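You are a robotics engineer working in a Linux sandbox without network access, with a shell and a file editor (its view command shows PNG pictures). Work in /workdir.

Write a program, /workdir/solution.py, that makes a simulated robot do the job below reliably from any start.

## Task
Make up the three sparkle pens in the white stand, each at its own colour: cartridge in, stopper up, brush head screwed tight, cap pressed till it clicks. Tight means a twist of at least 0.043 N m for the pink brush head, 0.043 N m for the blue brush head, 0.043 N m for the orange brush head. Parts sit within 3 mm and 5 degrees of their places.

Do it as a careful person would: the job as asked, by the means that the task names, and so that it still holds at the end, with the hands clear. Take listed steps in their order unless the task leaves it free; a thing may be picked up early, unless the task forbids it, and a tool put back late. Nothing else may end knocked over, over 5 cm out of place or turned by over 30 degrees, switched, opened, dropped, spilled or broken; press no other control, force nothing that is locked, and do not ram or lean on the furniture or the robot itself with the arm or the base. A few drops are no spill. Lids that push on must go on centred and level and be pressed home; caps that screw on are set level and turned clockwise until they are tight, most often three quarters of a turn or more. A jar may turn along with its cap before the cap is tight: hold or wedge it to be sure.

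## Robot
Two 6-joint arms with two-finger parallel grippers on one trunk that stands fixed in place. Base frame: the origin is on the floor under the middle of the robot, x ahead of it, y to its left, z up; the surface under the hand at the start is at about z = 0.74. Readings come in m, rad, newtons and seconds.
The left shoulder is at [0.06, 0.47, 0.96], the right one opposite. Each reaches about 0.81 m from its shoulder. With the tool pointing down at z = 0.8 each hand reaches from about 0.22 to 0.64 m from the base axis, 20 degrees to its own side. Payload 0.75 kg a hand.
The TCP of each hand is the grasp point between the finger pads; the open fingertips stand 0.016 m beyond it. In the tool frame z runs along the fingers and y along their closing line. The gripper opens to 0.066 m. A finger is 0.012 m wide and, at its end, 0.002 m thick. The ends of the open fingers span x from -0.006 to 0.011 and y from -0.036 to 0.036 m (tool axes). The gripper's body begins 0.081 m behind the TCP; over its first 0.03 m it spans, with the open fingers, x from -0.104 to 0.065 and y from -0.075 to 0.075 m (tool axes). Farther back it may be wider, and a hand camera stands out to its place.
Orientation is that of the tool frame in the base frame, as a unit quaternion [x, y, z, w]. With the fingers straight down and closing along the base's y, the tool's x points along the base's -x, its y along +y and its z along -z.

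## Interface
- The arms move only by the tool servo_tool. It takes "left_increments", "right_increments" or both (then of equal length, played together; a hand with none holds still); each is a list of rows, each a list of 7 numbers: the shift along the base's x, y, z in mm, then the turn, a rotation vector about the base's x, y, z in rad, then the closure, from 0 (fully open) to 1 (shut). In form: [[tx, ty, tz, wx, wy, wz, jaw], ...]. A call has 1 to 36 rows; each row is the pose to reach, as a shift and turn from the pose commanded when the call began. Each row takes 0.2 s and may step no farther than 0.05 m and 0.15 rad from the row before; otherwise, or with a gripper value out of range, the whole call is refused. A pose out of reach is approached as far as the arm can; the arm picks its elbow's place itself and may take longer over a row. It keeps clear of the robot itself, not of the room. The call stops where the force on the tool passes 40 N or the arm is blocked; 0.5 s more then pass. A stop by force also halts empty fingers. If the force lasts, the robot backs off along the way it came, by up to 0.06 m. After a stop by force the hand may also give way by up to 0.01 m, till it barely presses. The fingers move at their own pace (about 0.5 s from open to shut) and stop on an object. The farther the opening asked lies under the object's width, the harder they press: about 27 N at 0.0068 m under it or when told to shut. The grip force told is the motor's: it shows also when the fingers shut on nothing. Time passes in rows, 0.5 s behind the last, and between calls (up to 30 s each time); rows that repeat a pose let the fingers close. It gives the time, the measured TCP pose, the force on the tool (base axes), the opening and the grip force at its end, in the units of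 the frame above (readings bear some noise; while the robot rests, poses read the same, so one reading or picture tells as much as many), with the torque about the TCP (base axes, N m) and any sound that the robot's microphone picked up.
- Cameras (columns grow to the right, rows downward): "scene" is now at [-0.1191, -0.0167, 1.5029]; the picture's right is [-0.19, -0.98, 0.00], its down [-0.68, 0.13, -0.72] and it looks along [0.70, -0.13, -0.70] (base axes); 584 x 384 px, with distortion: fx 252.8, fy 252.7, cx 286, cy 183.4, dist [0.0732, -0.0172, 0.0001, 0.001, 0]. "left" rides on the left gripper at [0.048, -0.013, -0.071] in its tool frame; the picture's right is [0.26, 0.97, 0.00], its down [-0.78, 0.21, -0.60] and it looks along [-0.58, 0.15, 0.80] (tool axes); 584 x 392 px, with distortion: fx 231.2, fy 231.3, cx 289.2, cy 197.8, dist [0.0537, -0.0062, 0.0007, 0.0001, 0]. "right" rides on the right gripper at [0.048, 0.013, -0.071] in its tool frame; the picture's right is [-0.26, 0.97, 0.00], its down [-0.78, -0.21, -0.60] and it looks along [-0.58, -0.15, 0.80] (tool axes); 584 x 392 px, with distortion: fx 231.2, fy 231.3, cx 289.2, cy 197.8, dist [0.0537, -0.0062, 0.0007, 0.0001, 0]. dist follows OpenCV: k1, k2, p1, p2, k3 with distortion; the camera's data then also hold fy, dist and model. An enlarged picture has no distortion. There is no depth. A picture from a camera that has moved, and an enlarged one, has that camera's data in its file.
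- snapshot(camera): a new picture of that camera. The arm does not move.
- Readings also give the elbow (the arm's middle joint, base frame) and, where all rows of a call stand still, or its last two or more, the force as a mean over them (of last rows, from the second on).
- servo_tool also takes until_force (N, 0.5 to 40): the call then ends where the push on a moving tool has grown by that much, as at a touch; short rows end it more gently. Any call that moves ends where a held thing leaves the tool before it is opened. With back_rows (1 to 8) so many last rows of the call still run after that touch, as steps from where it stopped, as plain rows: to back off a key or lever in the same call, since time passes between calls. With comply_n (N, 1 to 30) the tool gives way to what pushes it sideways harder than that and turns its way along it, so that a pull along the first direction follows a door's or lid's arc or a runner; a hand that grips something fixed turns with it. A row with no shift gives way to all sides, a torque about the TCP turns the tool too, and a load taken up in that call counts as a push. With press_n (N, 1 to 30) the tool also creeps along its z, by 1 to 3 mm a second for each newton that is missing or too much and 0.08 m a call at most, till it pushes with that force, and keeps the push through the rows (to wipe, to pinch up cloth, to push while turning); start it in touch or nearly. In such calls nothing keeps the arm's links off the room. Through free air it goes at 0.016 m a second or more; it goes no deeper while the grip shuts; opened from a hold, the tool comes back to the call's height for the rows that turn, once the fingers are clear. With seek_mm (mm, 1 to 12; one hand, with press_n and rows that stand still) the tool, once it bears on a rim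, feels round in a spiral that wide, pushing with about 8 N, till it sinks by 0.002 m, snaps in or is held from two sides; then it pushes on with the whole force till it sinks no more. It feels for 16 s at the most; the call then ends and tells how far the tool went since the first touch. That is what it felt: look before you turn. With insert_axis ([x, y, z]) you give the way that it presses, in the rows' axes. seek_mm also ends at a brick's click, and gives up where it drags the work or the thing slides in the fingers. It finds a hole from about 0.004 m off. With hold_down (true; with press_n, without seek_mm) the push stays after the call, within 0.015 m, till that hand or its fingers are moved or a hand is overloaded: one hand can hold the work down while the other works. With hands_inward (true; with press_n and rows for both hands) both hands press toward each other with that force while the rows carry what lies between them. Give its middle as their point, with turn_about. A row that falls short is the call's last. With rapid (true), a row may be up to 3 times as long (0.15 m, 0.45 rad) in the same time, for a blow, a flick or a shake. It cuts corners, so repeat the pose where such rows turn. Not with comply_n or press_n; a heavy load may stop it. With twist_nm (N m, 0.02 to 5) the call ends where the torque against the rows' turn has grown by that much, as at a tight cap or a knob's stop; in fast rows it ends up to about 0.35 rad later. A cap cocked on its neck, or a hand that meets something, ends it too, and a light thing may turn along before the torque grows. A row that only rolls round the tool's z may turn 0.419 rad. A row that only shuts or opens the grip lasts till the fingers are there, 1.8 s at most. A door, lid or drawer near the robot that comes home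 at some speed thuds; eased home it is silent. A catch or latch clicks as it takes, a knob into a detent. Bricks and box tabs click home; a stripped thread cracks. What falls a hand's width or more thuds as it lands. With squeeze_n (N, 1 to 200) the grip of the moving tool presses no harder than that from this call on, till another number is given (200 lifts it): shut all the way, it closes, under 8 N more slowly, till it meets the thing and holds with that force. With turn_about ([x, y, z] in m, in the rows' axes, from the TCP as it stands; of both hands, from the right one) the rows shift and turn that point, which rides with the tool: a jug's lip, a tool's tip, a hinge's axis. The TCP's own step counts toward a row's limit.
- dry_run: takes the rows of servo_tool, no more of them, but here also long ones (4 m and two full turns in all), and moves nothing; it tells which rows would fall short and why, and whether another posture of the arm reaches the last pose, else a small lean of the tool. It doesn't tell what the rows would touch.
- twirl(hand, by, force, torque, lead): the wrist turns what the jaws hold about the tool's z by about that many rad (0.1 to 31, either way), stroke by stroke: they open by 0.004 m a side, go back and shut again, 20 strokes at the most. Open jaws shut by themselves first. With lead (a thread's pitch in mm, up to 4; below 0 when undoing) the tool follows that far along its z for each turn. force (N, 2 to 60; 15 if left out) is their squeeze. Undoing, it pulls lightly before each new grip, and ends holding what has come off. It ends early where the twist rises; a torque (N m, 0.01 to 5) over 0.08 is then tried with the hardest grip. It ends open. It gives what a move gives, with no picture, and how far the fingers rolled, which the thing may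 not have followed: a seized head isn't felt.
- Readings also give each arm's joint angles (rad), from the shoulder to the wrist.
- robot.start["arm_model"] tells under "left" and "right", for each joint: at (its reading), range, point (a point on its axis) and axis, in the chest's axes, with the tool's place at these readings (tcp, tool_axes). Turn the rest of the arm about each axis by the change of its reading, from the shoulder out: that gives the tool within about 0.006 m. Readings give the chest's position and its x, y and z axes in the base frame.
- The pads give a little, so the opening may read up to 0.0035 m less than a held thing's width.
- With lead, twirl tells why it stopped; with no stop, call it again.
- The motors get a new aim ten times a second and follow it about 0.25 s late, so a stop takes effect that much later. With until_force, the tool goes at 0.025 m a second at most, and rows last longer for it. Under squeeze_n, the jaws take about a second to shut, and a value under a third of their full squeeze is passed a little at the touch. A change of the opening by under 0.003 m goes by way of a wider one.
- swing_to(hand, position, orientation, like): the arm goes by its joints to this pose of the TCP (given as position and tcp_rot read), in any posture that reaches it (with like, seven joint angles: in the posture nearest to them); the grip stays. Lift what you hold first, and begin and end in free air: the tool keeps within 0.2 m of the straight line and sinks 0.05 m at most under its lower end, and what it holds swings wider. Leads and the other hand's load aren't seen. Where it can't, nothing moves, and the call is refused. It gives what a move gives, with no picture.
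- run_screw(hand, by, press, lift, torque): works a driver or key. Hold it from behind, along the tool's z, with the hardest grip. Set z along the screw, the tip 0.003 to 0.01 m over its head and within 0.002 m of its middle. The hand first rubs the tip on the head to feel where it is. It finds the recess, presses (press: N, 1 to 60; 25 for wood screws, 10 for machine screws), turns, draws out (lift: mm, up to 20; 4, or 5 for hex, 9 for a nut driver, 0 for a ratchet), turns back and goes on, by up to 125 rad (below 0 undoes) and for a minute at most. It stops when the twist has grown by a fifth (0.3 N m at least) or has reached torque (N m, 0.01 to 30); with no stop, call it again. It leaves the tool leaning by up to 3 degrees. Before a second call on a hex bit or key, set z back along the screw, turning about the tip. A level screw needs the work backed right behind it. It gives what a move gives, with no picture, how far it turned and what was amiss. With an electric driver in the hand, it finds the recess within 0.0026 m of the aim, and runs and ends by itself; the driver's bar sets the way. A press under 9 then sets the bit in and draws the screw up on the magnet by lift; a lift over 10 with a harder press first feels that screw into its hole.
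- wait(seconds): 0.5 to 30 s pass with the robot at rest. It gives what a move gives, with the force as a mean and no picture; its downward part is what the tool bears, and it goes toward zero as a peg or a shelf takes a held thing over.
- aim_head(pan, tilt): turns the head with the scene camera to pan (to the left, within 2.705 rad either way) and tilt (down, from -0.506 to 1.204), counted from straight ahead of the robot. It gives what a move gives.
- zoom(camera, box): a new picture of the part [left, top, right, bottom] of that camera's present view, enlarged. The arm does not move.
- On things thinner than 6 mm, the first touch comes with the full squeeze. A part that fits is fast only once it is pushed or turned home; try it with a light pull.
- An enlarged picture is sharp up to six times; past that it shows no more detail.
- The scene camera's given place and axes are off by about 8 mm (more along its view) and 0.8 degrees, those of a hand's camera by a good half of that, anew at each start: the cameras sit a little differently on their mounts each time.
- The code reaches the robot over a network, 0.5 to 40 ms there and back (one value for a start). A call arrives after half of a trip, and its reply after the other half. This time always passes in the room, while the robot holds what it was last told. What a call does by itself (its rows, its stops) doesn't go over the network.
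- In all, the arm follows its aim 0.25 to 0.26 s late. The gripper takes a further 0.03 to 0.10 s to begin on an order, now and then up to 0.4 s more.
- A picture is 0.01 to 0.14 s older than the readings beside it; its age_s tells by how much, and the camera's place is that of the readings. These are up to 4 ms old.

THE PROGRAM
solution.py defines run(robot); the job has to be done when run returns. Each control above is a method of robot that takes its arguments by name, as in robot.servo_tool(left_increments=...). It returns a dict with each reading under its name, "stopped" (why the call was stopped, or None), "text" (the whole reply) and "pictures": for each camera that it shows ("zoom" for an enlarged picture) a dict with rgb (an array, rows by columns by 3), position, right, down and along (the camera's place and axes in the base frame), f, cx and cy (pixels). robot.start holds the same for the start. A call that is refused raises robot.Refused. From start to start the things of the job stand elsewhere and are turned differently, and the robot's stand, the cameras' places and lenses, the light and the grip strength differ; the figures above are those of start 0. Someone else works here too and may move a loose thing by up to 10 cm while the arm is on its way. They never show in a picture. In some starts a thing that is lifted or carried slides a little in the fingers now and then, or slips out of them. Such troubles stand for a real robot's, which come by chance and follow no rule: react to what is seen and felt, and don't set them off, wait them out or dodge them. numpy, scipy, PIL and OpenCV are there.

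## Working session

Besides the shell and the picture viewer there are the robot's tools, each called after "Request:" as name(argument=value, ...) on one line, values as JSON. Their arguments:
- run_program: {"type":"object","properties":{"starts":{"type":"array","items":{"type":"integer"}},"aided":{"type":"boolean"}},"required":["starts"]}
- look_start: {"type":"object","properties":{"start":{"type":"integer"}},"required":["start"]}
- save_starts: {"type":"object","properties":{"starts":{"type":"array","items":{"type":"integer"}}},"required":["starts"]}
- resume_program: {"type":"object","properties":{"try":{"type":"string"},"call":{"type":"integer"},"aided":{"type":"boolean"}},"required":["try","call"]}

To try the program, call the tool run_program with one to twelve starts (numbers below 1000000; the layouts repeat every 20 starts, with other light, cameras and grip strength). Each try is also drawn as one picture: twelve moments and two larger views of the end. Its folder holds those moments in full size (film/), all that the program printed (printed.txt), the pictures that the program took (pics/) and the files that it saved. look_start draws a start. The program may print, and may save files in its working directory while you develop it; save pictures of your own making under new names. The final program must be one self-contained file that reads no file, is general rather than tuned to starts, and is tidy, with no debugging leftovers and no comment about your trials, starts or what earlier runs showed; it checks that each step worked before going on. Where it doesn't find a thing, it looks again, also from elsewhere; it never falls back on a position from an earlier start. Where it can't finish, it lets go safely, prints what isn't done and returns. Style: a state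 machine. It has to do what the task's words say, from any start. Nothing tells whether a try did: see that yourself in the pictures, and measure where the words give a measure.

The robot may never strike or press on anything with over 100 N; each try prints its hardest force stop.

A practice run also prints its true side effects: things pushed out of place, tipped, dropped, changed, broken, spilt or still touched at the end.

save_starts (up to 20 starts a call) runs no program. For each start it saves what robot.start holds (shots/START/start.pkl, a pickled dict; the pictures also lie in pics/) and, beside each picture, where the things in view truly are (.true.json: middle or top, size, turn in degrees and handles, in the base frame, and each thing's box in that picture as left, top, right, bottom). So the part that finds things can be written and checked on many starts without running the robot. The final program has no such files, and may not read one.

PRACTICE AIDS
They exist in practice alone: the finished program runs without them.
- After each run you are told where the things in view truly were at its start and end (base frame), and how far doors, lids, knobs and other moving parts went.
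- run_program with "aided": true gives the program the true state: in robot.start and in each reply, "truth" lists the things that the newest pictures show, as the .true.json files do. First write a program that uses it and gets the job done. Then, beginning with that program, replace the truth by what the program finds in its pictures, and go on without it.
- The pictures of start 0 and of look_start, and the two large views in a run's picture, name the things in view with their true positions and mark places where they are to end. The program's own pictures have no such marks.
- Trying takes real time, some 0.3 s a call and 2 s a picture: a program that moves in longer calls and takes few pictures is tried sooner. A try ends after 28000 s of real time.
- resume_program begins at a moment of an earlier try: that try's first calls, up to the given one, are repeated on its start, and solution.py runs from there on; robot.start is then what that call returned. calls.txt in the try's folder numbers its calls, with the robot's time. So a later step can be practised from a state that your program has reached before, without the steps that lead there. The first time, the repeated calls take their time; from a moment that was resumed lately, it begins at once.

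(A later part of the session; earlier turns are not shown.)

Request:
run_program(starts=[58,21,22,30,23,27])

```text
start 58: the program ran to its end; ended at 2154 s after 1723 calls; force stops 0; side effects: none; picture: runs/032_start58/film.png
truly, at the start (base frame, m): pink pen barrel middle [0.47, 0.23, 0.797], turned -90.0 degrees; pink ink cartridge middle [0.34, 0.175, 0.793], turned -90.0 degrees; blue pen barrel middle [0.47, 0.175, 0.797], turned -76.0 degrees; blue ink cartridge middle [0.34, 0.285, 0.793], turned -90.0 degrees; orange pen barrel middle [0.47, 0.285, 0.797], turned -110.0 degrees; orange ink cartridge middle [0.34, 0.23, 0.793], turned -90.0 degrees; pink brush head middle [0.518, -0.229, 0.776], turned -174.0 degrees; pink brush cap middle [0.414, -0.17, 0.77], turned -127.0 degrees; blue brush head middle [0.455, -0.088, 0.776], turned -32.0 degrees; blue brush cap middle [0.42, -0.207, 0.77], turned 57.0 degrees; orange brush head middle [0.596, -0.158, 0.749], turned 91.0 degrees; orange brush cap middle [0.37, -0.13, 0.77], turned 38.0 degrees; pen stand middle [0.44, 0.02, 0.767], turned -90.0 degrees; black project board middle [0.4, 0.02, 0.756], turned -90.0 degrees; address label middle [0.526, 0.46, 0.815], turned -90.0 degrees; label feeder middle [0.566, 0.46, 0.777], turned -90.0 degrees
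truly, at the end (base frame, m): pink pen barrel middle [0.44, 0.07, 0.803], turned 30.0 degrees; blue pen barrel middle [0.44, 0.02, 0.803], turned -150.0 degrees; orange pen barrel middle [0.44, -0.03, 0.803], turned -91.0 degrees; pink brush head middle [0.44, 0.07, 0.864], turned 171.0 degrees; pink brush cap middle [0.44, 0.07, 0.878], turned -18.0 degrees; blue brush head middle [0.44, 0.02, 0.864], turned 103.0 degrees; blue brush cap middle [0.44, 0.02, 0.878], turned 118.0 degrees; orange brush head middle [0.44, -0.03, 0.864], turned -89.0 degrees; orange brush cap middle [0.44, -0.03, 0.878], turned 83.0 degrees; red mailer right front ear middle [0.275, 0.595, 0.741], turned to -0.0 degrees (shut 90.0, open 0.0); red mailer right wall top middle [0.36, 0.554, 0.741], turned to 0.0 degrees (shut 90.0, open 0.0); red mailer right outer wall middle [0.36, 0.587, 0.741], turned to -0.0 degrees (shut 90.0, open 0.0); red mailer right inner wall middle [0.36, 0.522, 0.741], turned to 0.0 degrees (shut 90.0, open 0.0); red mailer front wall middle [0.274, 0.71, 0.741], turned to 0.0 degrees (shut 90.0, open 0.0); address label middle [0.526, 0.46, 0.815], turned -90.0 degrees; red mailer right back ear middle [0.445, 0.595, 0.741], turned to 0.0 degrees (shut 90.0, open 0.0)
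truly, parts that move: red mailer right front ear turns from 90 (shut) to 0 (open) degrees: -0 at the start, -0 to -0 on the way, -0 at the end; red mailer right wall top turns from 90 (shut) to 0 (open) degrees: 0 at the start, 0 to 0 on the way, 0 at the end; red mailer right outer wall turns from 90 (shut) to 0 (open) degrees: -0 at the start, -0 to -0 on the way, -0 at the end; red mailer right inner wall turns from 90 (shut) to 0 (open) degrees: 0 at the start, 0 to 0 on the way, 0 at the end; red mailer front wall turns from 90 (shut) to 0 (open) degrees: 0 at the start, 0 to 0 on the way, 0 at the end; red mailer right back ear turns from 90 (shut) to 0 (open) degrees: 0 at the start, 0 to 0 on the way, 0 at the end
orange barrel: in place
blue barrel: in place
pink barrel: it does not go in
pink barrel: in place
orange cartridge: in place
blue cartridge: in place
pink cartridge: in place
pink head: in place
blue head: in place
orange head: in place
pink cap: in place
blue cap: in place
orange cap: in place
All three pens are made up.

start 21: the program ran to its end; ended at 1805 s after 1407 calls; force stops 0; side effects: none; picture: runs/032_start21/film.png
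truly, at the start (base frame, m): pink pen barrel middle [0.47, 0.33, 0.797], turned -90.0 degrees; pink ink cartridge middle [0.34, 0.275, 0.793], turned -90.0 degrees; blue pen barrel middle [0.47, 0.275, 0.797], turned -76.0 degrees; blue ink cartridge middle [0.34, 0.385, 0.793], turned -90.0 degrees; orange pen barrel middle [0.47, 0.385, 0.797], turned -110.0 degrees; orange ink cartridge middle [0.34, 0.33, 0.793], turned -90.0 degrees; pink brush head middle [0.563, -0.177, 0.776], turned -168.0 degrees; pink brush cap middle [0.373, -0.111, 0.77], turned -152.0 degrees; blue brush head middle [0.517, -0.059, 0.776], turned -88.0 degrees; blue brush cap middle [0.365, -0.187, 0.77], turned -94.0 degrees; orange brush head middle [0.564, -0.119, 0.776], turned -32.0 degrees; orange brush cap middle [0.314, -0.071, 0.77], turned -104.0 degrees; pen stand middle [0.44, 0.12, 0.767], turned -90.0 degrees; black project board middle [0.4, 0.12, 0.756], turned -90.0 degrees; sparkle pen leaflet middle [0.706, 0.202, 0.873], turned -82.0 degrees; address label middle [0.526, 0.56, 0.815], turned -90.0 degrees
truly, at the end (base frame, m): pink pen barrel middle [0.44, 0.17, 0.803], turned -150.0 degrees; blue pen barrel middle [0.44, 0.12, 0.803], turned -150.0 degrees; orange pen barrel middle [0.44, 0.07, 0.803], turned -150.0 degrees; pink brush head middle [0.44, 0.17, 0.864], turned -18.0 degrees; pink brush cap middle [0.44, 0.17, 0.878], turned -127.0 degrees; blue brush head middle [0.44, 0.12, 0.864], turned 153.0 degrees; blue brush cap middle [0.44, 0.12, 0.878], turned 132.0 degrees; orange brush head middle [0.44, 0.07, 0.864], turned 153.0 degrees; orange brush cap middle [0.44, 0.07, 0.878], turned -61.0 degrees; red mailer right inner wall middle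 [0.36, 0.622, 0.741], turned to 0.0 degrees (shut 90.0, open 0.0); address label middle [0.526, 0.56, 0.815], turned -90.0 degrees; red mailer right wall top middle [0.36, 0.654, 0.741], turned to 0.0 degrees (shut 90.0, open 0.0); red mailer right front ear middle [0.275, 0.695, 0.741], turned to -0.0 degrees (shut 90.0, open 0.0); red mailer right outer wall middle [0.36, 0.687, 0.741], turned to -0.0 degrees (shut 90.0, open 0.0); red mailer right back ear middle [0.445, 0.695, 0.741], turned to 0.0 degrees (shut 90.0, open 0.0); red mailer front wall middle [0.274, 0.81, 0.741], turned to 0.0 degrees (shut 90.0, open 0.0)
truly, parts that move: red mailer right inner wall turns from 90 (shut) to 0 (open) degrees: 0 at the start, 0 to 0 on the way, 0 at the end; red mailer right wall top turns from 90 (shut) to 0 (open) degrees: 0 at the start, 0 to 0 on the way, 0 at the end; red mailer right front ear turns from 90 (shut) to 0 (open) degrees: -0 at the start, -0 to -0 on the way, -0 at the end; red mailer right outer wall turns from 90 (shut) to 0 (open) degrees: -0 at the start, -0 to -0 on the way, -0 at the end; red mailer right back ear turns from 90 (shut) to 0 (open) degrees: 0 at the start, 0 to 0 on the way, 0 at the end; red mailer front wall turns from 90 (shut) to 0 (open) degrees: 0 at the start, 0 to 0 on the way, 0 at the end
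orange barrel: in place
blue barrel: in place
pink barrel: in place
orange cartridge: in place
blue cartridge: in place
pink cartridge: in place
pink head: in place
blue head: in place
orange head: in place
pink cap: in place
blue cap: in place
orange cap: in place
All three pens are made up.

start 22: the program ran to its end; ended at 1797 s after 1401 calls; force stops 0; side effects: none; picture: runs/032_start22/film.png
truly, at the start (base frame, m): pink pen barrel middle [0.52, 0.23, 0.797], turned -90.0 degrees; pink ink cartridge middle [0.39, 0.175, 0.793], turned -90.0 degrees; blue pen barrel middle [0.52, 0.175, 0.797], turned -76.0 degrees; blue ink cartridge middle [0.39, 0.285, 0.793], turned -90.0 degrees; orange pen barrel middle [0.52, 0.285, 0.797], turned -110.0 degrees; orange ink cartridge middle [0.39, 0.23, 0.793], turned -90.0 degrees; pink brush head middle [0.49, -0.23, 0.776], turned -117.0 degrees; pink brush cap middle [0.293, -0.209, 0.77], turned 95.0 degrees; blue brush head middle [0.52, -0.135, 0.776], turned -90.0 degrees; blue brush cap middle [0.382, -0.336, 0.77], turned -38.0 degrees; orange brush head middle [0.529, -0.172, 0.776], turned -13.0 degrees; orange brush cap middle [0.438, -0.138, 0.77], turned -19.0 degrees; black project board middle [0.45, 0.02, 0.756], turned -90.0 degrees; pen stand middle [0.49, 0.02, 0.767], turned -90.0 degrees
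truly, at the end (base frame, m): pink pen barrel middle [0.489, 0.069, 0.803], turned -90.0 degrees; blue pen barrel middle [0.489, 0.019, 0.803], turned -150.0 degrees; orange pen barrel middle [0.49, -0.03, 0.803], turned -90.0 degrees; pink brush head middle [0.489, 0.069, 0.864], turned 162.0 degrees; pink brush cap middle [0.489, 0.069, 0.878], turned -140.0 degrees; blue brush head middle [0.489, 0.019, 0.864], turned -159.0 degrees; blue brush cap middle [0.489, 0.019, 0.878], turned 112.0 degrees; orange brush head middle [0.49, -0.03, 0.864], turned -178.0 degrees; orange brush cap middle [0.49, -0.03, 0.878], turned -61.0 degrees; red mailer right front ear middle [0.325, 0.595, 0.741], turned to -0.0 degrees (shut 90.0, open 0.0); red mailer right wall top middle [0.41, 0.554, 0.741], turned to 0.0 degrees (shut 90.0, open 0.0); red mailer right outer wall middle [0.41, 0.587, 0.741], turned to -0.0 degrees (shut 90.0, open 0.0); red mailer right inner wall middle [0.41, 0.522, 0.741], turned to 0.0 degrees (shut 90.0, open 0.0); red mailer front wall middle [0.324, 0.71, 0.741], turned to 0.0 degrees (shut 90.0, open 0.0); red mailer middle [0.41, 0.71, 0.741], turned -90.0 degrees; red mailer right back ear middle [0.495, 0.595, 0.741], turned to 0.0 degrees (shut 90.0, open 0.0)
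truly, parts that move: red mailer right front ear turns from 90 (shut) to 0 (open) degrees: -0 at the start, -0 to -0 on the way, -0 at the end; red mailer right wall top turns from 90 (shut) to 0 (open) degrees: 0 at the start, 0 to 0 on the way, 0 at the end; red mailer right inner wall turns from 90 (shut) to 0 (open) degrees: 0 at the start, 0 to 0 on the way, 0 at the end; red mailer right outer wall turns from 90 (shut) to 0 (open) degrees: -0 at the start, -0 to -0 on the way, -0 at the end; red mailer front wall turns from 90 (shut) to 0 (open) degrees: 0 at the start, 0 to 0 on the way, 0 at the end; red mailer right back ear turns from 90 (shut) to 0 (open) degrees: 0 at the start, 0 to 0 on the way, 0 at the end
orange barrel: in place
blue barrel: in place
pink barrel: in place
orange cartridge: in place
blue cartridge: in place
pink cartridge: in place
pink head: in place
blue head: in place
orange head: in place
pink cap: in place
blue cap: in place
orange cap: in place
All three pens are made up.

start 30: the program ran to its end; ended at 1839 s after 1465 calls; force stops 0; side effects: none; picture: runs/032_start30/film.png
truly, at the start (base frame, m): pink pen barrel middle [0.57, 0.18, 0.797], turned -90.0 degrees; pink ink cartridge middle [0.44, 0.125, 0.793], turned -90.0 degrees; blue pen barrel middle [0.57, 0.125, 0.797], turned -76.0 degrees; blue ink cartridge middle [0.44, 0.235, 0.793], turned -90.0 degrees; orange pen barrel middle [0.57, 0.235, 0.797], turned -110.0 degrees; orange ink cartridge middle [0.44, 0.18, 0.793], turned -90.0 degrees; pink brush head middle [0.497, -0.331, 0.776], turned 138.0 degrees; pink brush cap middle [0.37, -0.244, 0.77], turned 81.0 degrees; blue brush head middle [0.625, -0.19, 0.776],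 turned -56.0 degrees; blue brush cap middle [0.471, -0.384, 0.77], turned -110.0 degrees; orange brush head middle [0.542, -0.247, 0.776], turned 29.0 degrees; orange brush cap middle [0.387, -0.199, 0.77], turned 132.0 degrees; black project board middle [0.5, -0.03, 0.756], turned -90.0 degrees; pen stand middle [0.54, -0.03, 0.767], turned -90.0 degrees
truly, at the end (base frame, m): pink pen barrel middle [0.54, 0.02, 0.803], turned -150.0 degrees; blue pen barrel middle [0.54, -0.03, 0.803], turned -150.0 degrees; orange pen barrel middle [0.54, -0.08, 0.803], turned -90.0 degrees; pink brush head middle [0.54, 0.02, 0.864], turned -101.0 degrees; pink brush cap middle [0.54, 0.02, 0.878], turned -52.0 degrees; blue brush head middle [0.54, -0.03, 0.864], turned -173.0 degrees; blue brush cap middle [0.54, -0.03, 0.878], turned 11.0 degrees; orange brush head middle [0.54, -0.08, 0.864], turned -97.0 degrees; orange brush cap middle [0.54, -0.08, 0.878], turned -62.0 degrees; red mailer right front ear middle [0.375, 0.545, 0.741], turned to -0.0 degrees (shut 90.0, open 0.0); red mailer front wall middle [0.374, 0.66, 0.741], turned to 0.0 degrees (shut 90.0, open 0.0); red mailer right outer wall middle [0.46, 0.537, 0.741], turned to -0.0 degrees (shut 90.0, open 0.0); red mailer right wall top middle [0.46, 0.504, 0.741], turned to 0.0 degrees (shut 90.0, open 0.0); red mailer right inner wall middle [0.46, 0.472, 0.741], turned to 0.0 degrees (shut 90.0, open 0.0); red mailer middle [0.46, 0.66, 0.741], turned -90.0 degrees; red mailer left front ear middle [0.375, 0.775, 0.741], turned to -0.0 degrees (shut 90.0, open 0.0)
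truly, parts that move: red mailer right front ear turns from 90 (shut) to 0 (open) degrees: -0 at the start, -0 to -0 on the way, -0 at the end; red mailer front wall turns from 90 (shut) to 0 (open) degrees: 0 at the start, 0 to 0 on the way, 0 at the end; red mailer right outer wall turns from 90 (shut) to 0 (open) degrees: -0 at the start, -0 to -0 on the way, -0 at the end; red mailer right wall top turns from 90 (shut) to 0 (open) degrees: 0 at the start, 0 to 0 on the way, 0 at the end; red mailer right inner wall turns from 90 (shut) to 0 (open) degrees: 0 at the start, 0 to 0 on the way, 0 at the end; red mailer left front ear turns from 90 (shut) to 0 (open) degrees: -0 at the start, -0 to -0 on the way, -0 at the end
orange barrel: in place
blue barrel: in place
pink barrel: in place
orange cartridge: in place
blue cartridge: in place
pink cartridge: in place
pink head: in place
blue head: in place
orange head: in place
pink cap: in place
blue cap: in place
orange cap: in place
All three pens are made up.

start 23: the program ran to its end; ended at 1787 s after 1434 calls; force stops 0; side effects: none; picture: runs/032_start23/film.png
truly, at the start (base frame, m): pink pen barrel middle [0.52, 0.18, 0.797], turned -90.0 degrees; pink ink cartridge middle [0.39, 0.125, 0.793], turned -90.0 degrees; blue pen barrel middle [0.52, 0.125, 0.797], turned -76.0 degrees; blue ink cartridge middle [0.39, 0.235, 0.793], turned -90.0 degrees; orange pen barrel middle [0.52, 0.235, 0.797], turned -110.0 degrees; orange ink cartridge middle [0.39, 0.18, 0.793], turned -90.0 degrees; pink brush head middle [0.459, -0.365, 0.776], turned -60.0 degrees; pink brush cap middle [0.427, -0.18, 0.77], turned 36.0 degrees; blue brush head middle [0.497, -0.152, 0.776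], turned -72.0 degrees; blue brush cap middle [0.364, -0.343, 0.77], turned -8.0 degrees; orange brush head middle [0.57, -0.261, 0.776], turned -5.0 degrees; orange brush cap middle [0.419, -0.132, 0.77], turned -26.0 degrees; black project board middle [0.45, -0.03, 0.756], turned -90.0 degrees; pen stand middle [0.49, -0.03, 0.767], turned -90.0 degrees
truly, at the end (base frame, m): pink pen barrel middle [0.49, 0.02, 0.803], turned -90.0 degrees; blue pen barrel middle [0.49, -0.03, 0.803], turned -150.0 degrees; orange pen barrel middle [0.49, -0.08, 0.803], turned -90.0 degrees; pink brush head middle [0.49, 0.02, 0.864], turned -68.0 degrees; pink brush cap middle [0.49, 0.02, 0.878], turned -66.0 degrees; blue brush head middle [0.49, -0.03, 0.864], turned 68.0 degrees; blue brush cap middle [0.49, -0.03, 0.878], turned 170.0 degrees; orange brush head middle [0.49, -0.08, 0.864], turned -154.0 degrees; orange brush cap middle [0.49, -0.08, 0.878], turned 17.0 degrees; red mailer right front ear middle [0.325, 0.545, 0.741], turned to -0.0 degrees (shut 90.0, open 0.0); red mailer right outer wall middle [0.41, 0.537, 0.741], turned to -0.0 degrees (shut 90.0, open 0.0); red mailer front wall middle [0.324, 0.66, 0.741], turned to 0.0 degrees (shut 90.0, open 0.0); red mailer right wall top middle [0.41, 0.504, 0.741], turned to 0.0 degrees (shut 90.0, open 0.0); red mailer right inner wall middle [0.41, 0.472, 0.741], turned to 0.0 degrees (shut 90.0, open 0.0); red mailer middle [0.41, 0.66, 0.741], turned -90.0 degrees; red mailer right back ear middle [0.494, 0.545, 0.741], turned to 0.0 degrees (shut 90.0, open 0.0)
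truly, parts that move: red mailer right front ear turns from 90 (shut) to 0 (open) degrees: -0 at the start, -0 to -0 on the way, -0 at the end; red mailer front wall turns from 90 (shut) to 0 (open) degrees: 0 at the start, 0 to 0 on the way, 0 at the end; red mailer right outer wall turns from 90 (shut) to 0 (open) degrees: -0 at the start, -0 to -0 on the way, -0 at the end; red mailer right wall top turns from 90 (shut) to 0 (open) degrees: 0 at the start, 0 to 0 on the way, 0 at the end; red mailer right inner wall turns from 90 (shut) to 0 (open) degrees: 0 at the start, 0 to 0 on the way, 0 at the end; red mailer right back ear turns from 90 (shut) to 0 (open) degrees: 0 at the start, 0 to 0 on the way, 0 at the end
orange barrel: in place
blue barrel: in place
pink barrel: in place
orange cartridge: in place
blue cartridge: in place
pink cartridge: in place
pink head: in place
blue head: in place
orange head: in place
pink cap: in place
blue cap: in place
orange cap: in place
All three pens are made up.

start 27: the program ran to its end; ended at 1950 s after 1597 calls; force stops 0; side effects: none; picture: runs/032_start27/film.png
truly, at the start (base frame, m): pink pen barrel middle [0.47, 0.18, 0.797], turned -90.0 degrees; pink ink cartridge middle [0.34, 0.125, 0.793], turned -90.0 degrees; blue pen barrel middle [0.47, 0.125, 0.797], turned -76.0 degrees; blue ink cartridge middle [0.34, 0.235, 0.793], turned -90.0 degrees; orange pen barrel middle [0.47, 0.235, 0.797], turned -110.0 degrees; orange ink cartridge middle [0.34, 0.18, 0.793], turned -90.0 degrees; pink brush head middle [0.47, -0.366, 0.776], turned 33.0 degrees; pink brush cap middle [0.418, -0.225, 0.77], turned 1.0 degrees; blue brush head middle [0.458, -0.194, 0.776],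 turned 21.0 degrees; blue brush cap middle [0.398, -0.341, 0.77], turned 172.0 degrees; orange brush head middle [0.468, -0.274, 0.776], turned 91.0 degrees; orange brush cap middle [0.416, -0.171, 0.77], turned 167.0 degrees; black project board middle [0.4, -0.03, 0.756], turned -90.0 degrees; pen stand middle [0.44, -0.03, 0.767], turned -90.0 degrees
truly, at the end (base frame, m): pink pen barrel middle [0.44, 0.02, 0.803], turned -91.0 degrees; blue pen barrel middle [0.44, -0.03, 0.803], turned -150.0 degrees; orange pen barrel middle [0.44, -0.08, 0.803], turned -30.0 degrees; pink brush head middle [0.44, 0.02, 0.864], turned 167.0 degrees; pink brush cap middle [0.44, 0.02, 0.878], turned -43.0 degrees; blue brush head middle [0.44, -0.03, 0.864], turned -3.0 degrees; blue brush cap middle [0.44, -0.03, 0.878], turned -9.0 degrees; orange brush head middle [0.44, -0.08, 0.864], turned 61.0 degrees; orange brush cap middle [0.44, -0.08, 0.878], turned 77.0 degrees; red mailer right front ear middle [0.275, 0.545, 0.741], turned to -0.0 degrees (shut 90.0, open 0.0); red mailer right outer wall middle [0.36, 0.537, 0.741], turned to -0.0 degrees (shut 90.0, open 0.0); red mailer right wall top middle [0.36, 0.504, 0.741], turned to 0.0 degrees (shut 90.0, open 0.0); red mailer right inner wall middle [0.36, 0.472, 0.741], turned to 0.0 degrees (shut 90.0, open 0.0); red mailer front wall middle [0.274, 0.66, 0.741], turned to 0.0 degrees (shut 90.0, open 0.0); red mailer middle [0.36, 0.66, 0.741], turned -90.0 degrees; red mailer right back ear middle [0.444, 0.545, 0.741], turned to 0.0 degrees (shut 90.0, open 0.0)
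truly, parts that move: red mailer right front ear turns from 90 (shut) to 0 (open) degrees: -0 at the start, -0 to -0 on the way, -0 at the end; red mailer right outer wall turns from 90 (shut) to 0 (open) degrees: -0 at the start, -0 to -0 on the way, -0 at the end; red mailer right wall top turns from 90 (shut) to 0 (open) degrees: 0 at the start, 0 to 0 on the way, 0 at the end; red mailer front wall turns from 90 (shut) to 0 (open) degrees: 0 at the start, 0 to 0 on the way, 0 at the end; red mailer right inner wall turns from 90 (shut) to 0 (open) degrees: 0 at the start, 0 to 0 on the way, 0 at the end; red mailer right back ear turns from 90 (shut) to 0 (open) degrees: 0 at the start, 0 to 0 on the way, 0 at the end
orange barrel: in place
blue barrel: in place
pink barrel: in place
orange cartridge: in place
blue cartridge: in place
pink cartridge: in place
pink head: in place
blue head: in place
orange head: in place
pink cap: in place
blue cap: in place
orange cap: in place
All three pens are made up.
```

```bash
cd /workdir; cp -r src dev/src_032; for s in 58 21 22 30 23 27; do echo == $s; grep -E "^\[" runs/032_start$s/log.txt | awk '{print $4}' | sort | uniq -c | tr '\n' ' '; echo; grep -E "EXC|!!" runs/032_start$s/log.txt | grep -v "stops so far" | cut -c1-160| sort | uniq -c; tail -1 runs/032_start$s/log.txt; done; python3 dev/t14.py 032_start58 032_start21 032_start22 032_start30 032_start23 032_start27
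```

```text
== 58
     16 align      13 approach       1 calibrate      13 choose_grasp       1 clear_view       5 examine       1 find_board      16 insert      15 inspect      13 pick       3 press       1 put_aside       1 recover       1 replan       3 screw      13 survey 
      3    !! right ['heard: snap']
      1    EXC Trouble('it does not go in')
end 2154.4 1950.38192653656
== 21
     12 align      12 approach       1 calibrate      12 choose_grasp       1 clear_view       3 examine       1 find_board      12 insert      15 inspect      12 pick       3 press       3 screw      13 survey 
      2    !! left ['heard: snap']
      1    !! right ['heard: snap']
end 1804.7 1658.291736125946
== 22
     12 align      12 approach       1 calibrate      12 choose_grasp       1 clear_view       3 examine       1 find_board      12 insert      15 inspect      12 pick       3 press       3 screw      13 survey 
      3    !! right ['heard: snap']
end 1797.0 1602.7497181892395
== 30
     12 align      12 approach       1 calibrate      12 choose_grasp       1 clear_view       3 examine       1 find_board      12 insert      15 inspect      12 pick       3 press       3 screw      13 survey 
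      3    !! right ['heard: snap']
end 1839.1 1628.2698140144348
== 23
     12 align      12 approach       1 calibrate      12 choose_grasp       1 clear_view       3 examine       1 find_board      12 insert      15 inspect      12 pick       3 press       3 screw      13 survey 
      3    !! right ['heard: snap']
end 1787.1 1643.9073069095612
== 27
     12 align      12 approach       1 calibrate      12 choose_grasp       1 clear_view       3 examine       1 find_board      12 insert      15 inspect      12 pick       3 press       3 screw      13 survey 
      3    !! right ['heard: snap']
end 1949.9 1710.0126082897186
58 109 o l IN  [-0.3 -0.6 31.4 0.3] [-0.2 -0.2 28.6 0.9] [ 0.2 0.1 28.4 3. ] [ 0.3 0.2 26.2 2.6] sp3
58 195 b l IN  [ 0.6 -0.2 32.3 2.4] [ 0.8 -0. 29.6 2.8] [ 0.1 0.4 26.  2.1] [-0.1 0.5 22.  2.9] sp3
58 274 p l rim [ 1.7 0.2 34.6 1.7] [-0.6 -0.2 30.6 2.2] [ 0.3 -0.2 29.3 2.1] [ 1.1 -0.4 29.  7.4] sp3
58 304 p l rim [-0.3 0.3 31.3 1.5] [ 0.3 -0.6 30.7 6.6] [ 2. -0.3 30.4 9.8] [ 4.3 -0.7 30.4 12.2] sp11
58 341 p l rim [ 0.1 0. 32.  1.2] [ 1.7 -0. 30.6 4.4] [ 2.8 0.1 30.5 8.3] [ 2.9 0.1 30.4 10.5] sp10
58 376 p l rim [ 0.3 0.1 31.2 1.5] [ 0.  0.4 29.2 5.3] [ 0.7 0.5 29. 10.1] [ 1.4 0.3 28.7 13. ] sp-3
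58 400 p l IN  [-1.2 0.4 33.8 -0.2] [-1.7 -1.3 29.7 0.7] [ 2.9 -1.7 61. -1.9] [-0.6 -1.9 55.6 -1.1] sp-5
   cart tip [ 37.1 101.2] tilt 32.0
   cart tip [ 36.8 101.6] tilt 27.0
   cart tip [ 37.2 101.2] tilt 27.0
21 93 o l IN  [-0.7 -0.5 35.5 1.4] [-1. -1. 30.5 2.4] [-0.1 -0.2 51.6 -3.3] [-0.1 0. 45.4 -1.4] sp-0
21 169 b l IN  [ 0.8 -0.8 32.3 2.3] [-0.7 0.2 30.2 2. ] [ 1.1 -0.4 28.6 3.8] [ 2.8 -1.3 28.4 6.7] sp8
21 249 p l IN  [ 0.5 -0. 31.9 2.1] [ 0.3 -0. 28.6 3.2] [ 0.5 -0.1 28.4 7.8] [ 1.6 -0.2 28.4 9. ] sp4
   cart tip [ 36.6 102.7] tilt 26.0
   cart tip [ 36.7 101.2] tilt 27.0
   cart tip [ 36.6 102.9] tilt 21.0
22 91 o l IN  [ 0.1 0.2 31.  1.2] [ 0.7 -0.6 30.6 1.3] [ 1.9 0.1 29.9 6.2] [ 3.3 -0.3 29.9 7.4] sp0
22 166 b l IN  [ 0.3 -0.6 31.5 1.4] [-0.2 0.5 28.4 2.4] [ 0.1 0.8 26.1 2.8] [ 0.  0.7 23.  1.7] sp0
22 243 p l IN  [ 0.8 0.6 36.  2.6] [ 0.6 1.2 30.8 1.6] [-0.2 0.3 47.1 -3.7] [-0.6 0.8 42.7 -1.9] sp0
   cart tip [ 37.  101.2] tilt 35.0
   cart tip [ 37.2 101.4] tilt 31.0
   cart tip [ 36.5 102.1] tilt 22.0
30 92 o l IN  [ 0.2 -0.5 34.1 0. ] [-0.3 -2.4 30.8 0.4] [ 2.2 0. 54.1 -1.8] [-2.3 -2.2 42.6 -3. ] sp1
30 193 b l IN  [-0.2 -0.4 36.6 -0.4] [-0.6 -1. 30.5 1. ] [ 3.5 0.3 60.4 -1.8] [-0.7 0.1 50.1 -2. ] sp4
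30 292 p l IN  [-0.1 0.1 31.2 0.6] [ 0.5 -0.4 28.1 -0.4] [ 0.4 -0.2 24.8 2.8] [ 0.6 -0.4 23.  2.8] sp-0
   cart tip [ 36.7 101.7] tilt 52.0
   cart tip [ 37.  101.5] tilt 42.0
   cart tip [ 37.  102.9] tilt 37.0
23 98 o l IN  [ 0.1 0.4 35.4 0.5] [ 0.1 -0.3 29.  0.5] [ 0. -0.6 28.  1.5] [-0.2 -0.3 23.5 1.8] sp0
23 188 b l IN  [ 0. -0.6 30.9 0.2] [ 0.9 -1. 29.3 3.8] [ 0.8 -1.1 25.5 1.7] [ 0.6 -1. 21.4 1.3] sp0
23 275 p l IN  [-0.2 0.1 31.2 1.7] [ 0.  0.3 27.2 2.3] [-0.2 0.6 22.9 1.9] [-0.2 0.4 20.1 2.1] sp5
   cart tip [36.  97.8] tilt 40.0
   cart tip [ 37.1 102.3] tilt 37.0
   cart tip [36.5 99.3] tilt 35.0
27 102 o l IN  [ 1.5 -0.1 32.5 1.6] [ 0.2 -0.1 30.  1.7] [ 0.2 -0.3 26.2 2.7] [ 0.3 -0.1 23.5 2.5] sp1
27 200 b l IN  [ 2.5 0.8 35.9 0.9] [-0.5 -0.7 30.2 1.1] [ 2.5 -2.8 56.9 -2. ] [-0.2 1.4 48.7 -1.2] sp-0
27 295 p l IN  [ 0.5 -0.1 31.2 2.2] [ 0.2 0.5 28.8 6.9] [ 1.3 0.5 28.8 8.5] [ 0.8 0.4 22.1 2. ] sp2
   cart tip [ 36.5 101.8] tilt 41.0
   cart tip [ 35.9 101.4] tilt 31.0
   cart tip [ 36.8 101.5] tilt 31.0
```

View /workdir/runs/032_start58/film.png

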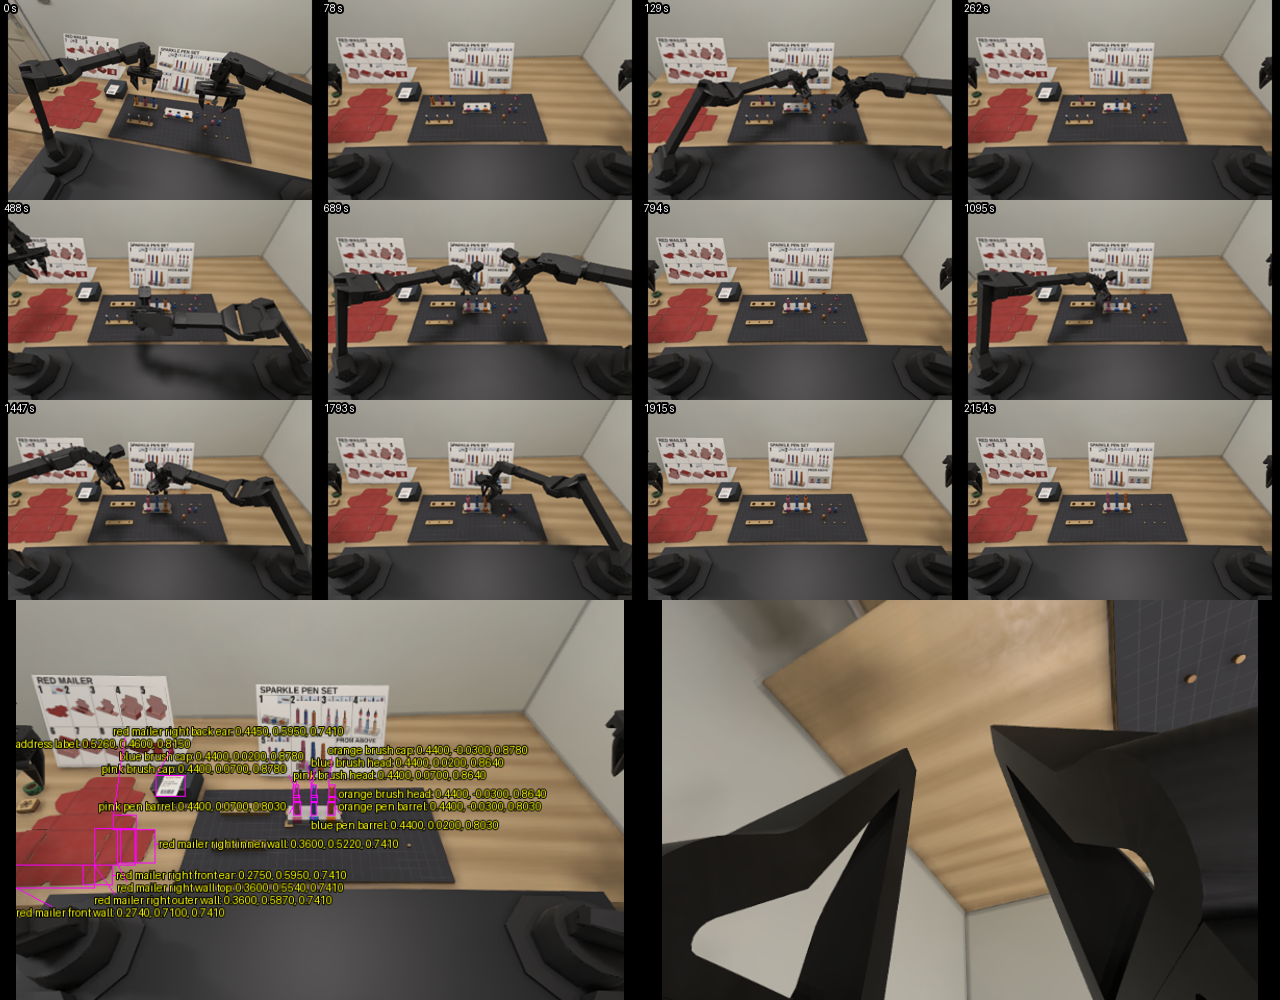

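```bash
cd /workdir && cat dev/t14.py; for s in 58 21 22 30 23 27; do echo == $s; awk '/barrel/{p=1} /cartridge/{exit} p' runs/032_start$s/log.txt | grep -E "examine|refine|shut|measure_hold|plan " | grep -v stock | cut -c1-110 | awk '/examine/{print;next} /refine/{printf "  %s(%s,%s)", $(NF-7)" "$(NF-6)" "$(NF-5), $(NF-2),$NF; next} {print ""; print}' | grep -E "shut|measure_hold|examine" ; done
```

```text
import sys
exec(open('/workdir/dev/off2.py').read())
np.set_printoptions(precision=1)
for run in sys.argv[1:]:
  S=sends(run); J=pickle.load(open(f'/workdir/runs/{run}/checks.pkl','rb'))
  for call in sorted(J):
    if pickle.loads(J[call])[0]!='insert': continue
    job=job_at(run,call); arm=job.plan.arm; held=arm.carried.held; rows=[]
    if job.part[1] not in ('barrel','cartridge'): continue
    for d in S:
        if d['call']>call:
            if d['state']!='insert' or d['who'][0]=='set_jaws': break
            if d['who'][0]!='nudge': continue
            t=arm.true_tool(d['q2']); f=t@held; r=unit(t[:2,3]-arm.points[0,:2]); e=(f[:2,3]-job.place()[:2])/MM
            rows.append([r@e,r[0]*e[1]-r[1]*e[0],(f[2,3]-BOARD_Z)/MM,d['reply'][arm.side+'_force'][2],(apply(t,[10.5*MM,0,17*MM])[2]-BOARD_Z)/MM])
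    R=np.array(rows)
    if job.part[1]=='cartridge': print('   cart tip',R[-1,[2,4]],'tilt',np.degrees(np.arccos(-t[2,2])).round()); continue
    k=np.nonzero(R[:,2]<30.9)[0]; k=k[0] if len(k) else len(R)-1
    print(run[-2:],call,job.part[0][0],arm.side[0],'IN ' if R[-1,2]<24 else 'rim',' '.join(str(x[:4]) for x in R[k-1:k+3]).replace('  ',' '),'sp%.0f'%((heading_of(f[:3,0])-heading_of(job.stand[:3,0])+30)%60-30))
== 58
[65 t=73 r=130] examine ('orange', 'barrel')
   shut 16.0 24.4N
   fit#5 measure_hold [454.8 -39.  808.4] ax[ 0.1 -0.4] h62.4 d[0.3 0.  3.5] share 0.75 len 203
[151 t=169 r=225] examine ('blue', 'barrel')
   shut 16.4 23.6N
   fit#12 measure_hold [454.6  10.2 810.1] ax[-1.1  1.8] h-57.3 d[ 0.7 -0.8  1.7] share 0.73 len 195
[233 t=262 r=317] examine ('pink', 'barrel')
   shut 18.7 21.6N
   fit#19 measure_hold [454.5  58.1 810.2] ax[-0.1 -0. ] h3.6 d[-0.1 -1.2  2.3] share 0.69 len 159
   fit#21 measure_hold [457.3  58.  810.6] ax[-1.2  2.5] h10.8 d[ 1.4 -2.2  2. ] share 0.69 len 150
   fit#23 measure_hold [456.3  53.6 810.2] ax[-1.6  6.8] h8.4 d[ 2.7 -6.9  1.4] share 0.65 len 138
   fit#25 measure_hold [454.6  60.  807.2] ax[0.3 0.4] h9.0 d[ 0.4 -0.2 -0.6] share 0.70 len 157
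   fit#27 measure_hold [456.   55.3 807.4] ax[-0.4  5.4] h2.8 d[ 0.2 -4.1  1. ] share 0.76 len 164
   fit#29 measure_hold [453.5  60.6 806.7] ax[0. 0.] h-3.0 d[-0.2 -0.3 -0. ] share 0.68 len 149
   fit#31 measure_hold [454.2  60.9 802.2] ax[-0.3  0.9] h174.2 d[ 0.8 -0.6 -3.4] share 0.62 len 141
== 21
[53 t=69 r=116] examine ('orange', 'barrel')
   shut 16.4 22.9N
   fit#5 measure_hold [450.8  57.7 805.1] ax[ 1.2 -0.5] h-0.8 d[-0.9 -0.3  0.7] share 0.80 len 191
[130 t=157 r=203] examine ('blue', 'barrel')
   shut 18.3 22.6N
   fit#12 measure_hold [452.8 110.  805.1] ax[ 0.7 -0.1] h8.0 d[-1.2  1.   0.5] share 0.78 len 184
[209 t=250 r=291] examine ('pink', 'barrel')
   shut 16.1 25.2N
   fit#19 measure_hold [455.  159.6 806.9] ax[-0.  -0.6] h-57.0 d[ 0.9 -0.1  1.3] share 0.75 len 175
== 22
[53 t=70 r=108] examine ('orange', 'barrel')
   shut 15.9 23.9N
   fit#5 measure_hold [489.8 -30.6 806.7] ax[0. 1.] h60.2 d[ 0.5 -1.4  1.1] share 0.78 len 216
[125 t=152 r=194] examine ('blue', 'barrel')
   shut 16.4 23.8N
   fit#12 measure_hold [491.7  20.3 811.5] ax[ 0.  -1.2] h-60.7 d[0.8 0.5 2.4] share 0.80 len 210
[204 t=247 r=282] examine ('pink', 'barrel')
   shut 16.4 23.7N
   fit#22 measure_hold [490.7  69.2 810.7] ax[0.1 1.2] h-0.5 d[ 0.7 -1.6  2.6] share 0.73 len 192
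== 30
[53 t=68 r=72] examine ('orange', 'barrel')
   shut 16.1 23.8N
   fit#5 measure_hold [535.4 -80.  809.1] ax[0.3 1. ] h61.6 d[-0.4 -0.3  1.1] share 0.73 len 194
[150 t=171 r=173] examine ('blue', 'barrel')
   shut 16.6 23.7N
   fit#12 measure_hold [536.3 -30.5 805.7] ax[-0.7  1.2] h-56.3 d[ 0.8 -1.3 -0.3] share 0.73 len 204
[250 t=279 r=281] examine ('pink', 'barrel')
   shut 16.4 24.2N
   fit#19 measure_hold [534.4  21.9 807.5] ax[ 0.3 -0.5] h-59.7 d[-0.1  0.3  2.4] share 0.72 len 195
== 23
[57 t=70 r=118] examine ('orange', 'barrel')
   shut 16.2 24.2N
   fit#5 measure_hold [483.5 -78.9 808.1] ax[0.3 0.4] h61.1 d[ 0.1 -0.7  2.6] share 0.74 len 210
[146 t=164 r=212] examine ('blue', 'barrel')
   shut 16.4 23.7N
   fit#12 measure_hold [482.4 -28.2 807.1] ax[0.5 0.6] h-59.2 d[-0.6 -0.1  0.7] share 0.76 len 203
[231 t=258 r=307] examine ('pink', 'barrel')
   shut 16.4 22.9N
   fit#19 measure_hold [484.1  22.7 804.6] ax[-0.5 -0.1] h4.5 d[ 0.6 -0.  -0.7] share 0.74 len 196
== 27
[65 t=70 r=82] examine ('orange', 'barrel')
   shut 16.1 27.3N
   fit#5 measure_hold [442.3 -76.7 807.3] ax[-0.8  0.7] h120.6 d[ 0.8 -0.8  2.4] share 0.75 len 209
[158 t=172 r=183] examine ('blue', 'barrel')
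   shut 16.0 27.1N
   fit#12 measure_hold [441.5 -27.4 810.8] ax[-0.1 -0.5] h-60.5 d[ 0.9 -0.1  1.8] share 0.79 len 210
[256 t=285 r=290] examine ('pink', 'barrel')
   shut 16.3 27.2N
   fit#19 measure_hold [444.4  21.3 807.1] ax[-1.5  2.5] h1.3 d[ 1.6 -2.2  1. ] share 0.71 len 175
```

```bash
cd /workdir && grep -v "stock\|pano\|stops so far" runs/032_start58/log.txt | awk "/examine \('pink', 'barrel'/{p=1} /cartridge/{exit} p" | cut -c1-150 | head -90
```

```text
[233 t=262 r=317] examine ('pink', 'barrel')
   fit#14 refine [484.9 221.6 751.9] ax[-0.2 -0.5] h1.1 d[-0.1  1.  -0.1] share 0.71 len 198
   fit#15 refine [485.3 221.8 752. ] ax[-0.1 -0. ] h32.0 d[0.2 1.2 0. ] share 0.76 len 213
   fit#16 refine [485.2 221.9 752. ] ax[-0. -0.] h32.9 d[0.2 1.2 0. ] share 0.76 len 211
[244 t=280 r=330] choose_grasp ('pink', 'barrel')
   plan 28.6 left h-28 t15 -> h-60 t15 aside=False
[244 t=280 r=331] approach ('pink', 'barrel')
   fit#17 refine [483.  220.4 752. ] ax[-0.1  0. ] h31.8 d[-2.2 -1.4  0. ] share 0.60 len 55
[250 t=292 r=339] pick ('pink', 'barrel')
   settle True n0 miss[-0.4  0.2 -1.1] rot[-0.   0.4 -0.1]
   lower True n7 miss[-0.3  0.7  0.6] F[0.2, -0.9, 1.9]
   settle True n0 miss[-0.3  0.7  0.6] rot[0.1 0.4 0.3]
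   shut 18.7 21.6N
[263 t=306 r=350] align ('pink', 'barrel')
   watch 2 h45 t30 0.34
   settle True n3 miss[ 0.1  1.3 -0.5] rot[-0.1 -0.2 -0.1]
   fit#18 measure_place [454.5  10.8 782.3] ax[0. 0.] h0.1 d[-0.  -0.2  0. ] share 0.85 len 94
   fit#19 measure_hold [454.5  58.1 810.2] ax[-0.1 -0. ] h3.6 d[-0.1 -1.2  2.3] share 0.69 len 159
[274 t=319 r=364] insert ('pink', 'barrel')
   lower True n7 miss[ 1.   0.2 -0.1] F[0.6, -2.0, 1.9]
   lower True n5 miss[ 0.6 -0.2  0.9] F[2.2, -0.8, 2.2]
   lower False n7 miss[-1.9  3.4 -9.1] F[4.7, -7.1, 7.5]
[295 t=339 r=383] align ('pink', 'barrel')
   watch 2 h45 t30 0.34
   settle True n2 miss[-1.3  0.5 -1.3] rot[ 0.3  0.1 -0.4]
   fit#20 measure_place [454.5  10.8 782.3] ax[0. 0.] h0.1 d[0.1 0.  0. ] share 0.89 len 99
   fit#21 measure_hold [457.3  58.  810.6] ax[-1.2  2.5] h10.8 d[ 1.4 -2.2  2. ] share 0.69 len 150
[304 t=344 r=390] insert ('pink', 'barrel')
   lower True n7 miss[0.6 0.3 0.6] F[0.8, 0.4, 2.7]
   lower True n6 miss[-0.  -0.4  0.2] F[1.2, -0.2, 1.5]
   lower False n6 miss[ -3.2   4.8 -10.7] F[3.5, -4.9, 9.0]
[325 t=364 r=408] align ('pink', 'barrel')
   watch 2 h45 t30 0.34
   settle True n0 miss[ 1.1  0.  -1.3] rot[-0.2 -0.4  0.1]
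   fit#22 measure_place [454.6  10.7 782.3] ax[0. 0.] h0.0 d[ 0.  -0.1  0. ] share 0.95 len 105
   fit#23 measure_hold [456.3  53.6 810.2] ax[-1.6  6.8] h8.4 d[ 2.7 -6.9  1.4] share 0.65 len 138
   watch 2 h45 t30 0.34
   settle True n2 miss[ 0.3  0.4 -0.7] rot[-0.1 -0.3  0.5]
   fit#24 measure_place [454.6  10.7 782.3] ax[0. 0.] h0.1 d[ 0.1 -0.  -0. ] share 0.73 len 80
   fit#25 measure_hold [454.6  60.  807.2] ax[0.3 0.4] h9.0 d[ 0.4 -0.2 -0.6] share 0.70 len 157
[341 t=373 r=421] insert ('pink', 'barrel')
   lower True n6 miss[-0.1  0.  -0.5] F[-6.8, 6.4, 1.2]
   lower False n7 miss[ -2.2   2.2 -10.7] F[4.7, -3.1, 12.0]
[355 t=386 r=434] align ('pink', 'barrel')
   watch 2 h45 t30 0.34
   settle True n2 miss[-0.6  0.8  1. ] rot[0.4 0.2 0.4]
   fit#26 measure_place [454.1  10.8 782.3] ax[0. 0.] h0.0 d[-0.6  0.2 -0. ] share 0.75 len 83
   fit#27 measure_hold [456.   55.3 807.4] ax[-0.4  5.4] h2.8 d[ 0.2 -4.1  1. ] share 0.76 len 164
   watch 2 h15 t42 0.28
   settle True n4 miss[ 0.4 -0.1  0.2] rot[-0.2 -0.   0.4]
   fit#28 measure_place [454.2  10.8 782.2] ax[0. 0.] h0.1 d[ 0.1 -0.1 -0.1] share 0.66 len 70
   fit#29 measure_hold [453.5  60.6 806.7] ax[0. 0.] h-3.0 d[-0.2 -0.3 -0. ] share 0.68 len 149
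[376 t=404 r=453] insert ('pink', 'barrel')
   lower True n7 miss[-0.3  0.1  0.3] F[0.8, -0.9, 1.5]
   lower False n4 miss[-1.   0.8 -9.3] F[-2.5, 3.5, 4.9]
   EXC Trouble('it does not go in')
[388 t=414 r=462] recover ('pink', 'barrel')
[390 t=423 r=468] replan ('pink', 'barrel')
[390 t=423 r=468] align ('pink', 'barrel')
   watch 2 h30 t42 0.28
   settle True n1 miss[ 0.8 -0.7  1.9] rot[-0.2 -0.3 -0.1]
   fit#30 measure_place [454.   10.5 782.2] ax[0. 0.] h0.1 d[-0.2 -0.3  0. ] share 0.62 len 66
   fit#31 measure_hold [454.2  60.9 802.2] ax[-0.3  0.9] h174.2 d[ 0.8 -0.6 -3.4] share 0.62 len 141
[400 t=445 r=485] insert ('pink', 'barrel')
   lower True n5 miss[ 2.1 -0.3  1.8] F[4.5, -3.9, 0.7]
   lower True n8 miss[ 0.5  1.6 -0.5] F[2.2, -2.4, 0.6]
   lower True n5 miss[ 0.4  0.1 -0.8] F[3.2, -3.2, 1.3]
   lower True n5 miss[-0.5 -0.1  0. ] F[0.7, 0.9, 2.1]
   lower True n3 miss[-1.3  0.9  0.6] F[1.4, -0.8, 4.7]
[430 t=475 r=510] inspect ('pink', 'barrel')
   watch 2 h-0 t43 0.28
   fit#32 measure_seat [453.8  60.5 758.4] ax[-0.1 -0. ] h176.6 d[-0.2  0.   0.4] share 0.82 len 161
[437 t=480 r=515] survey ('pink', 'barrel')
```

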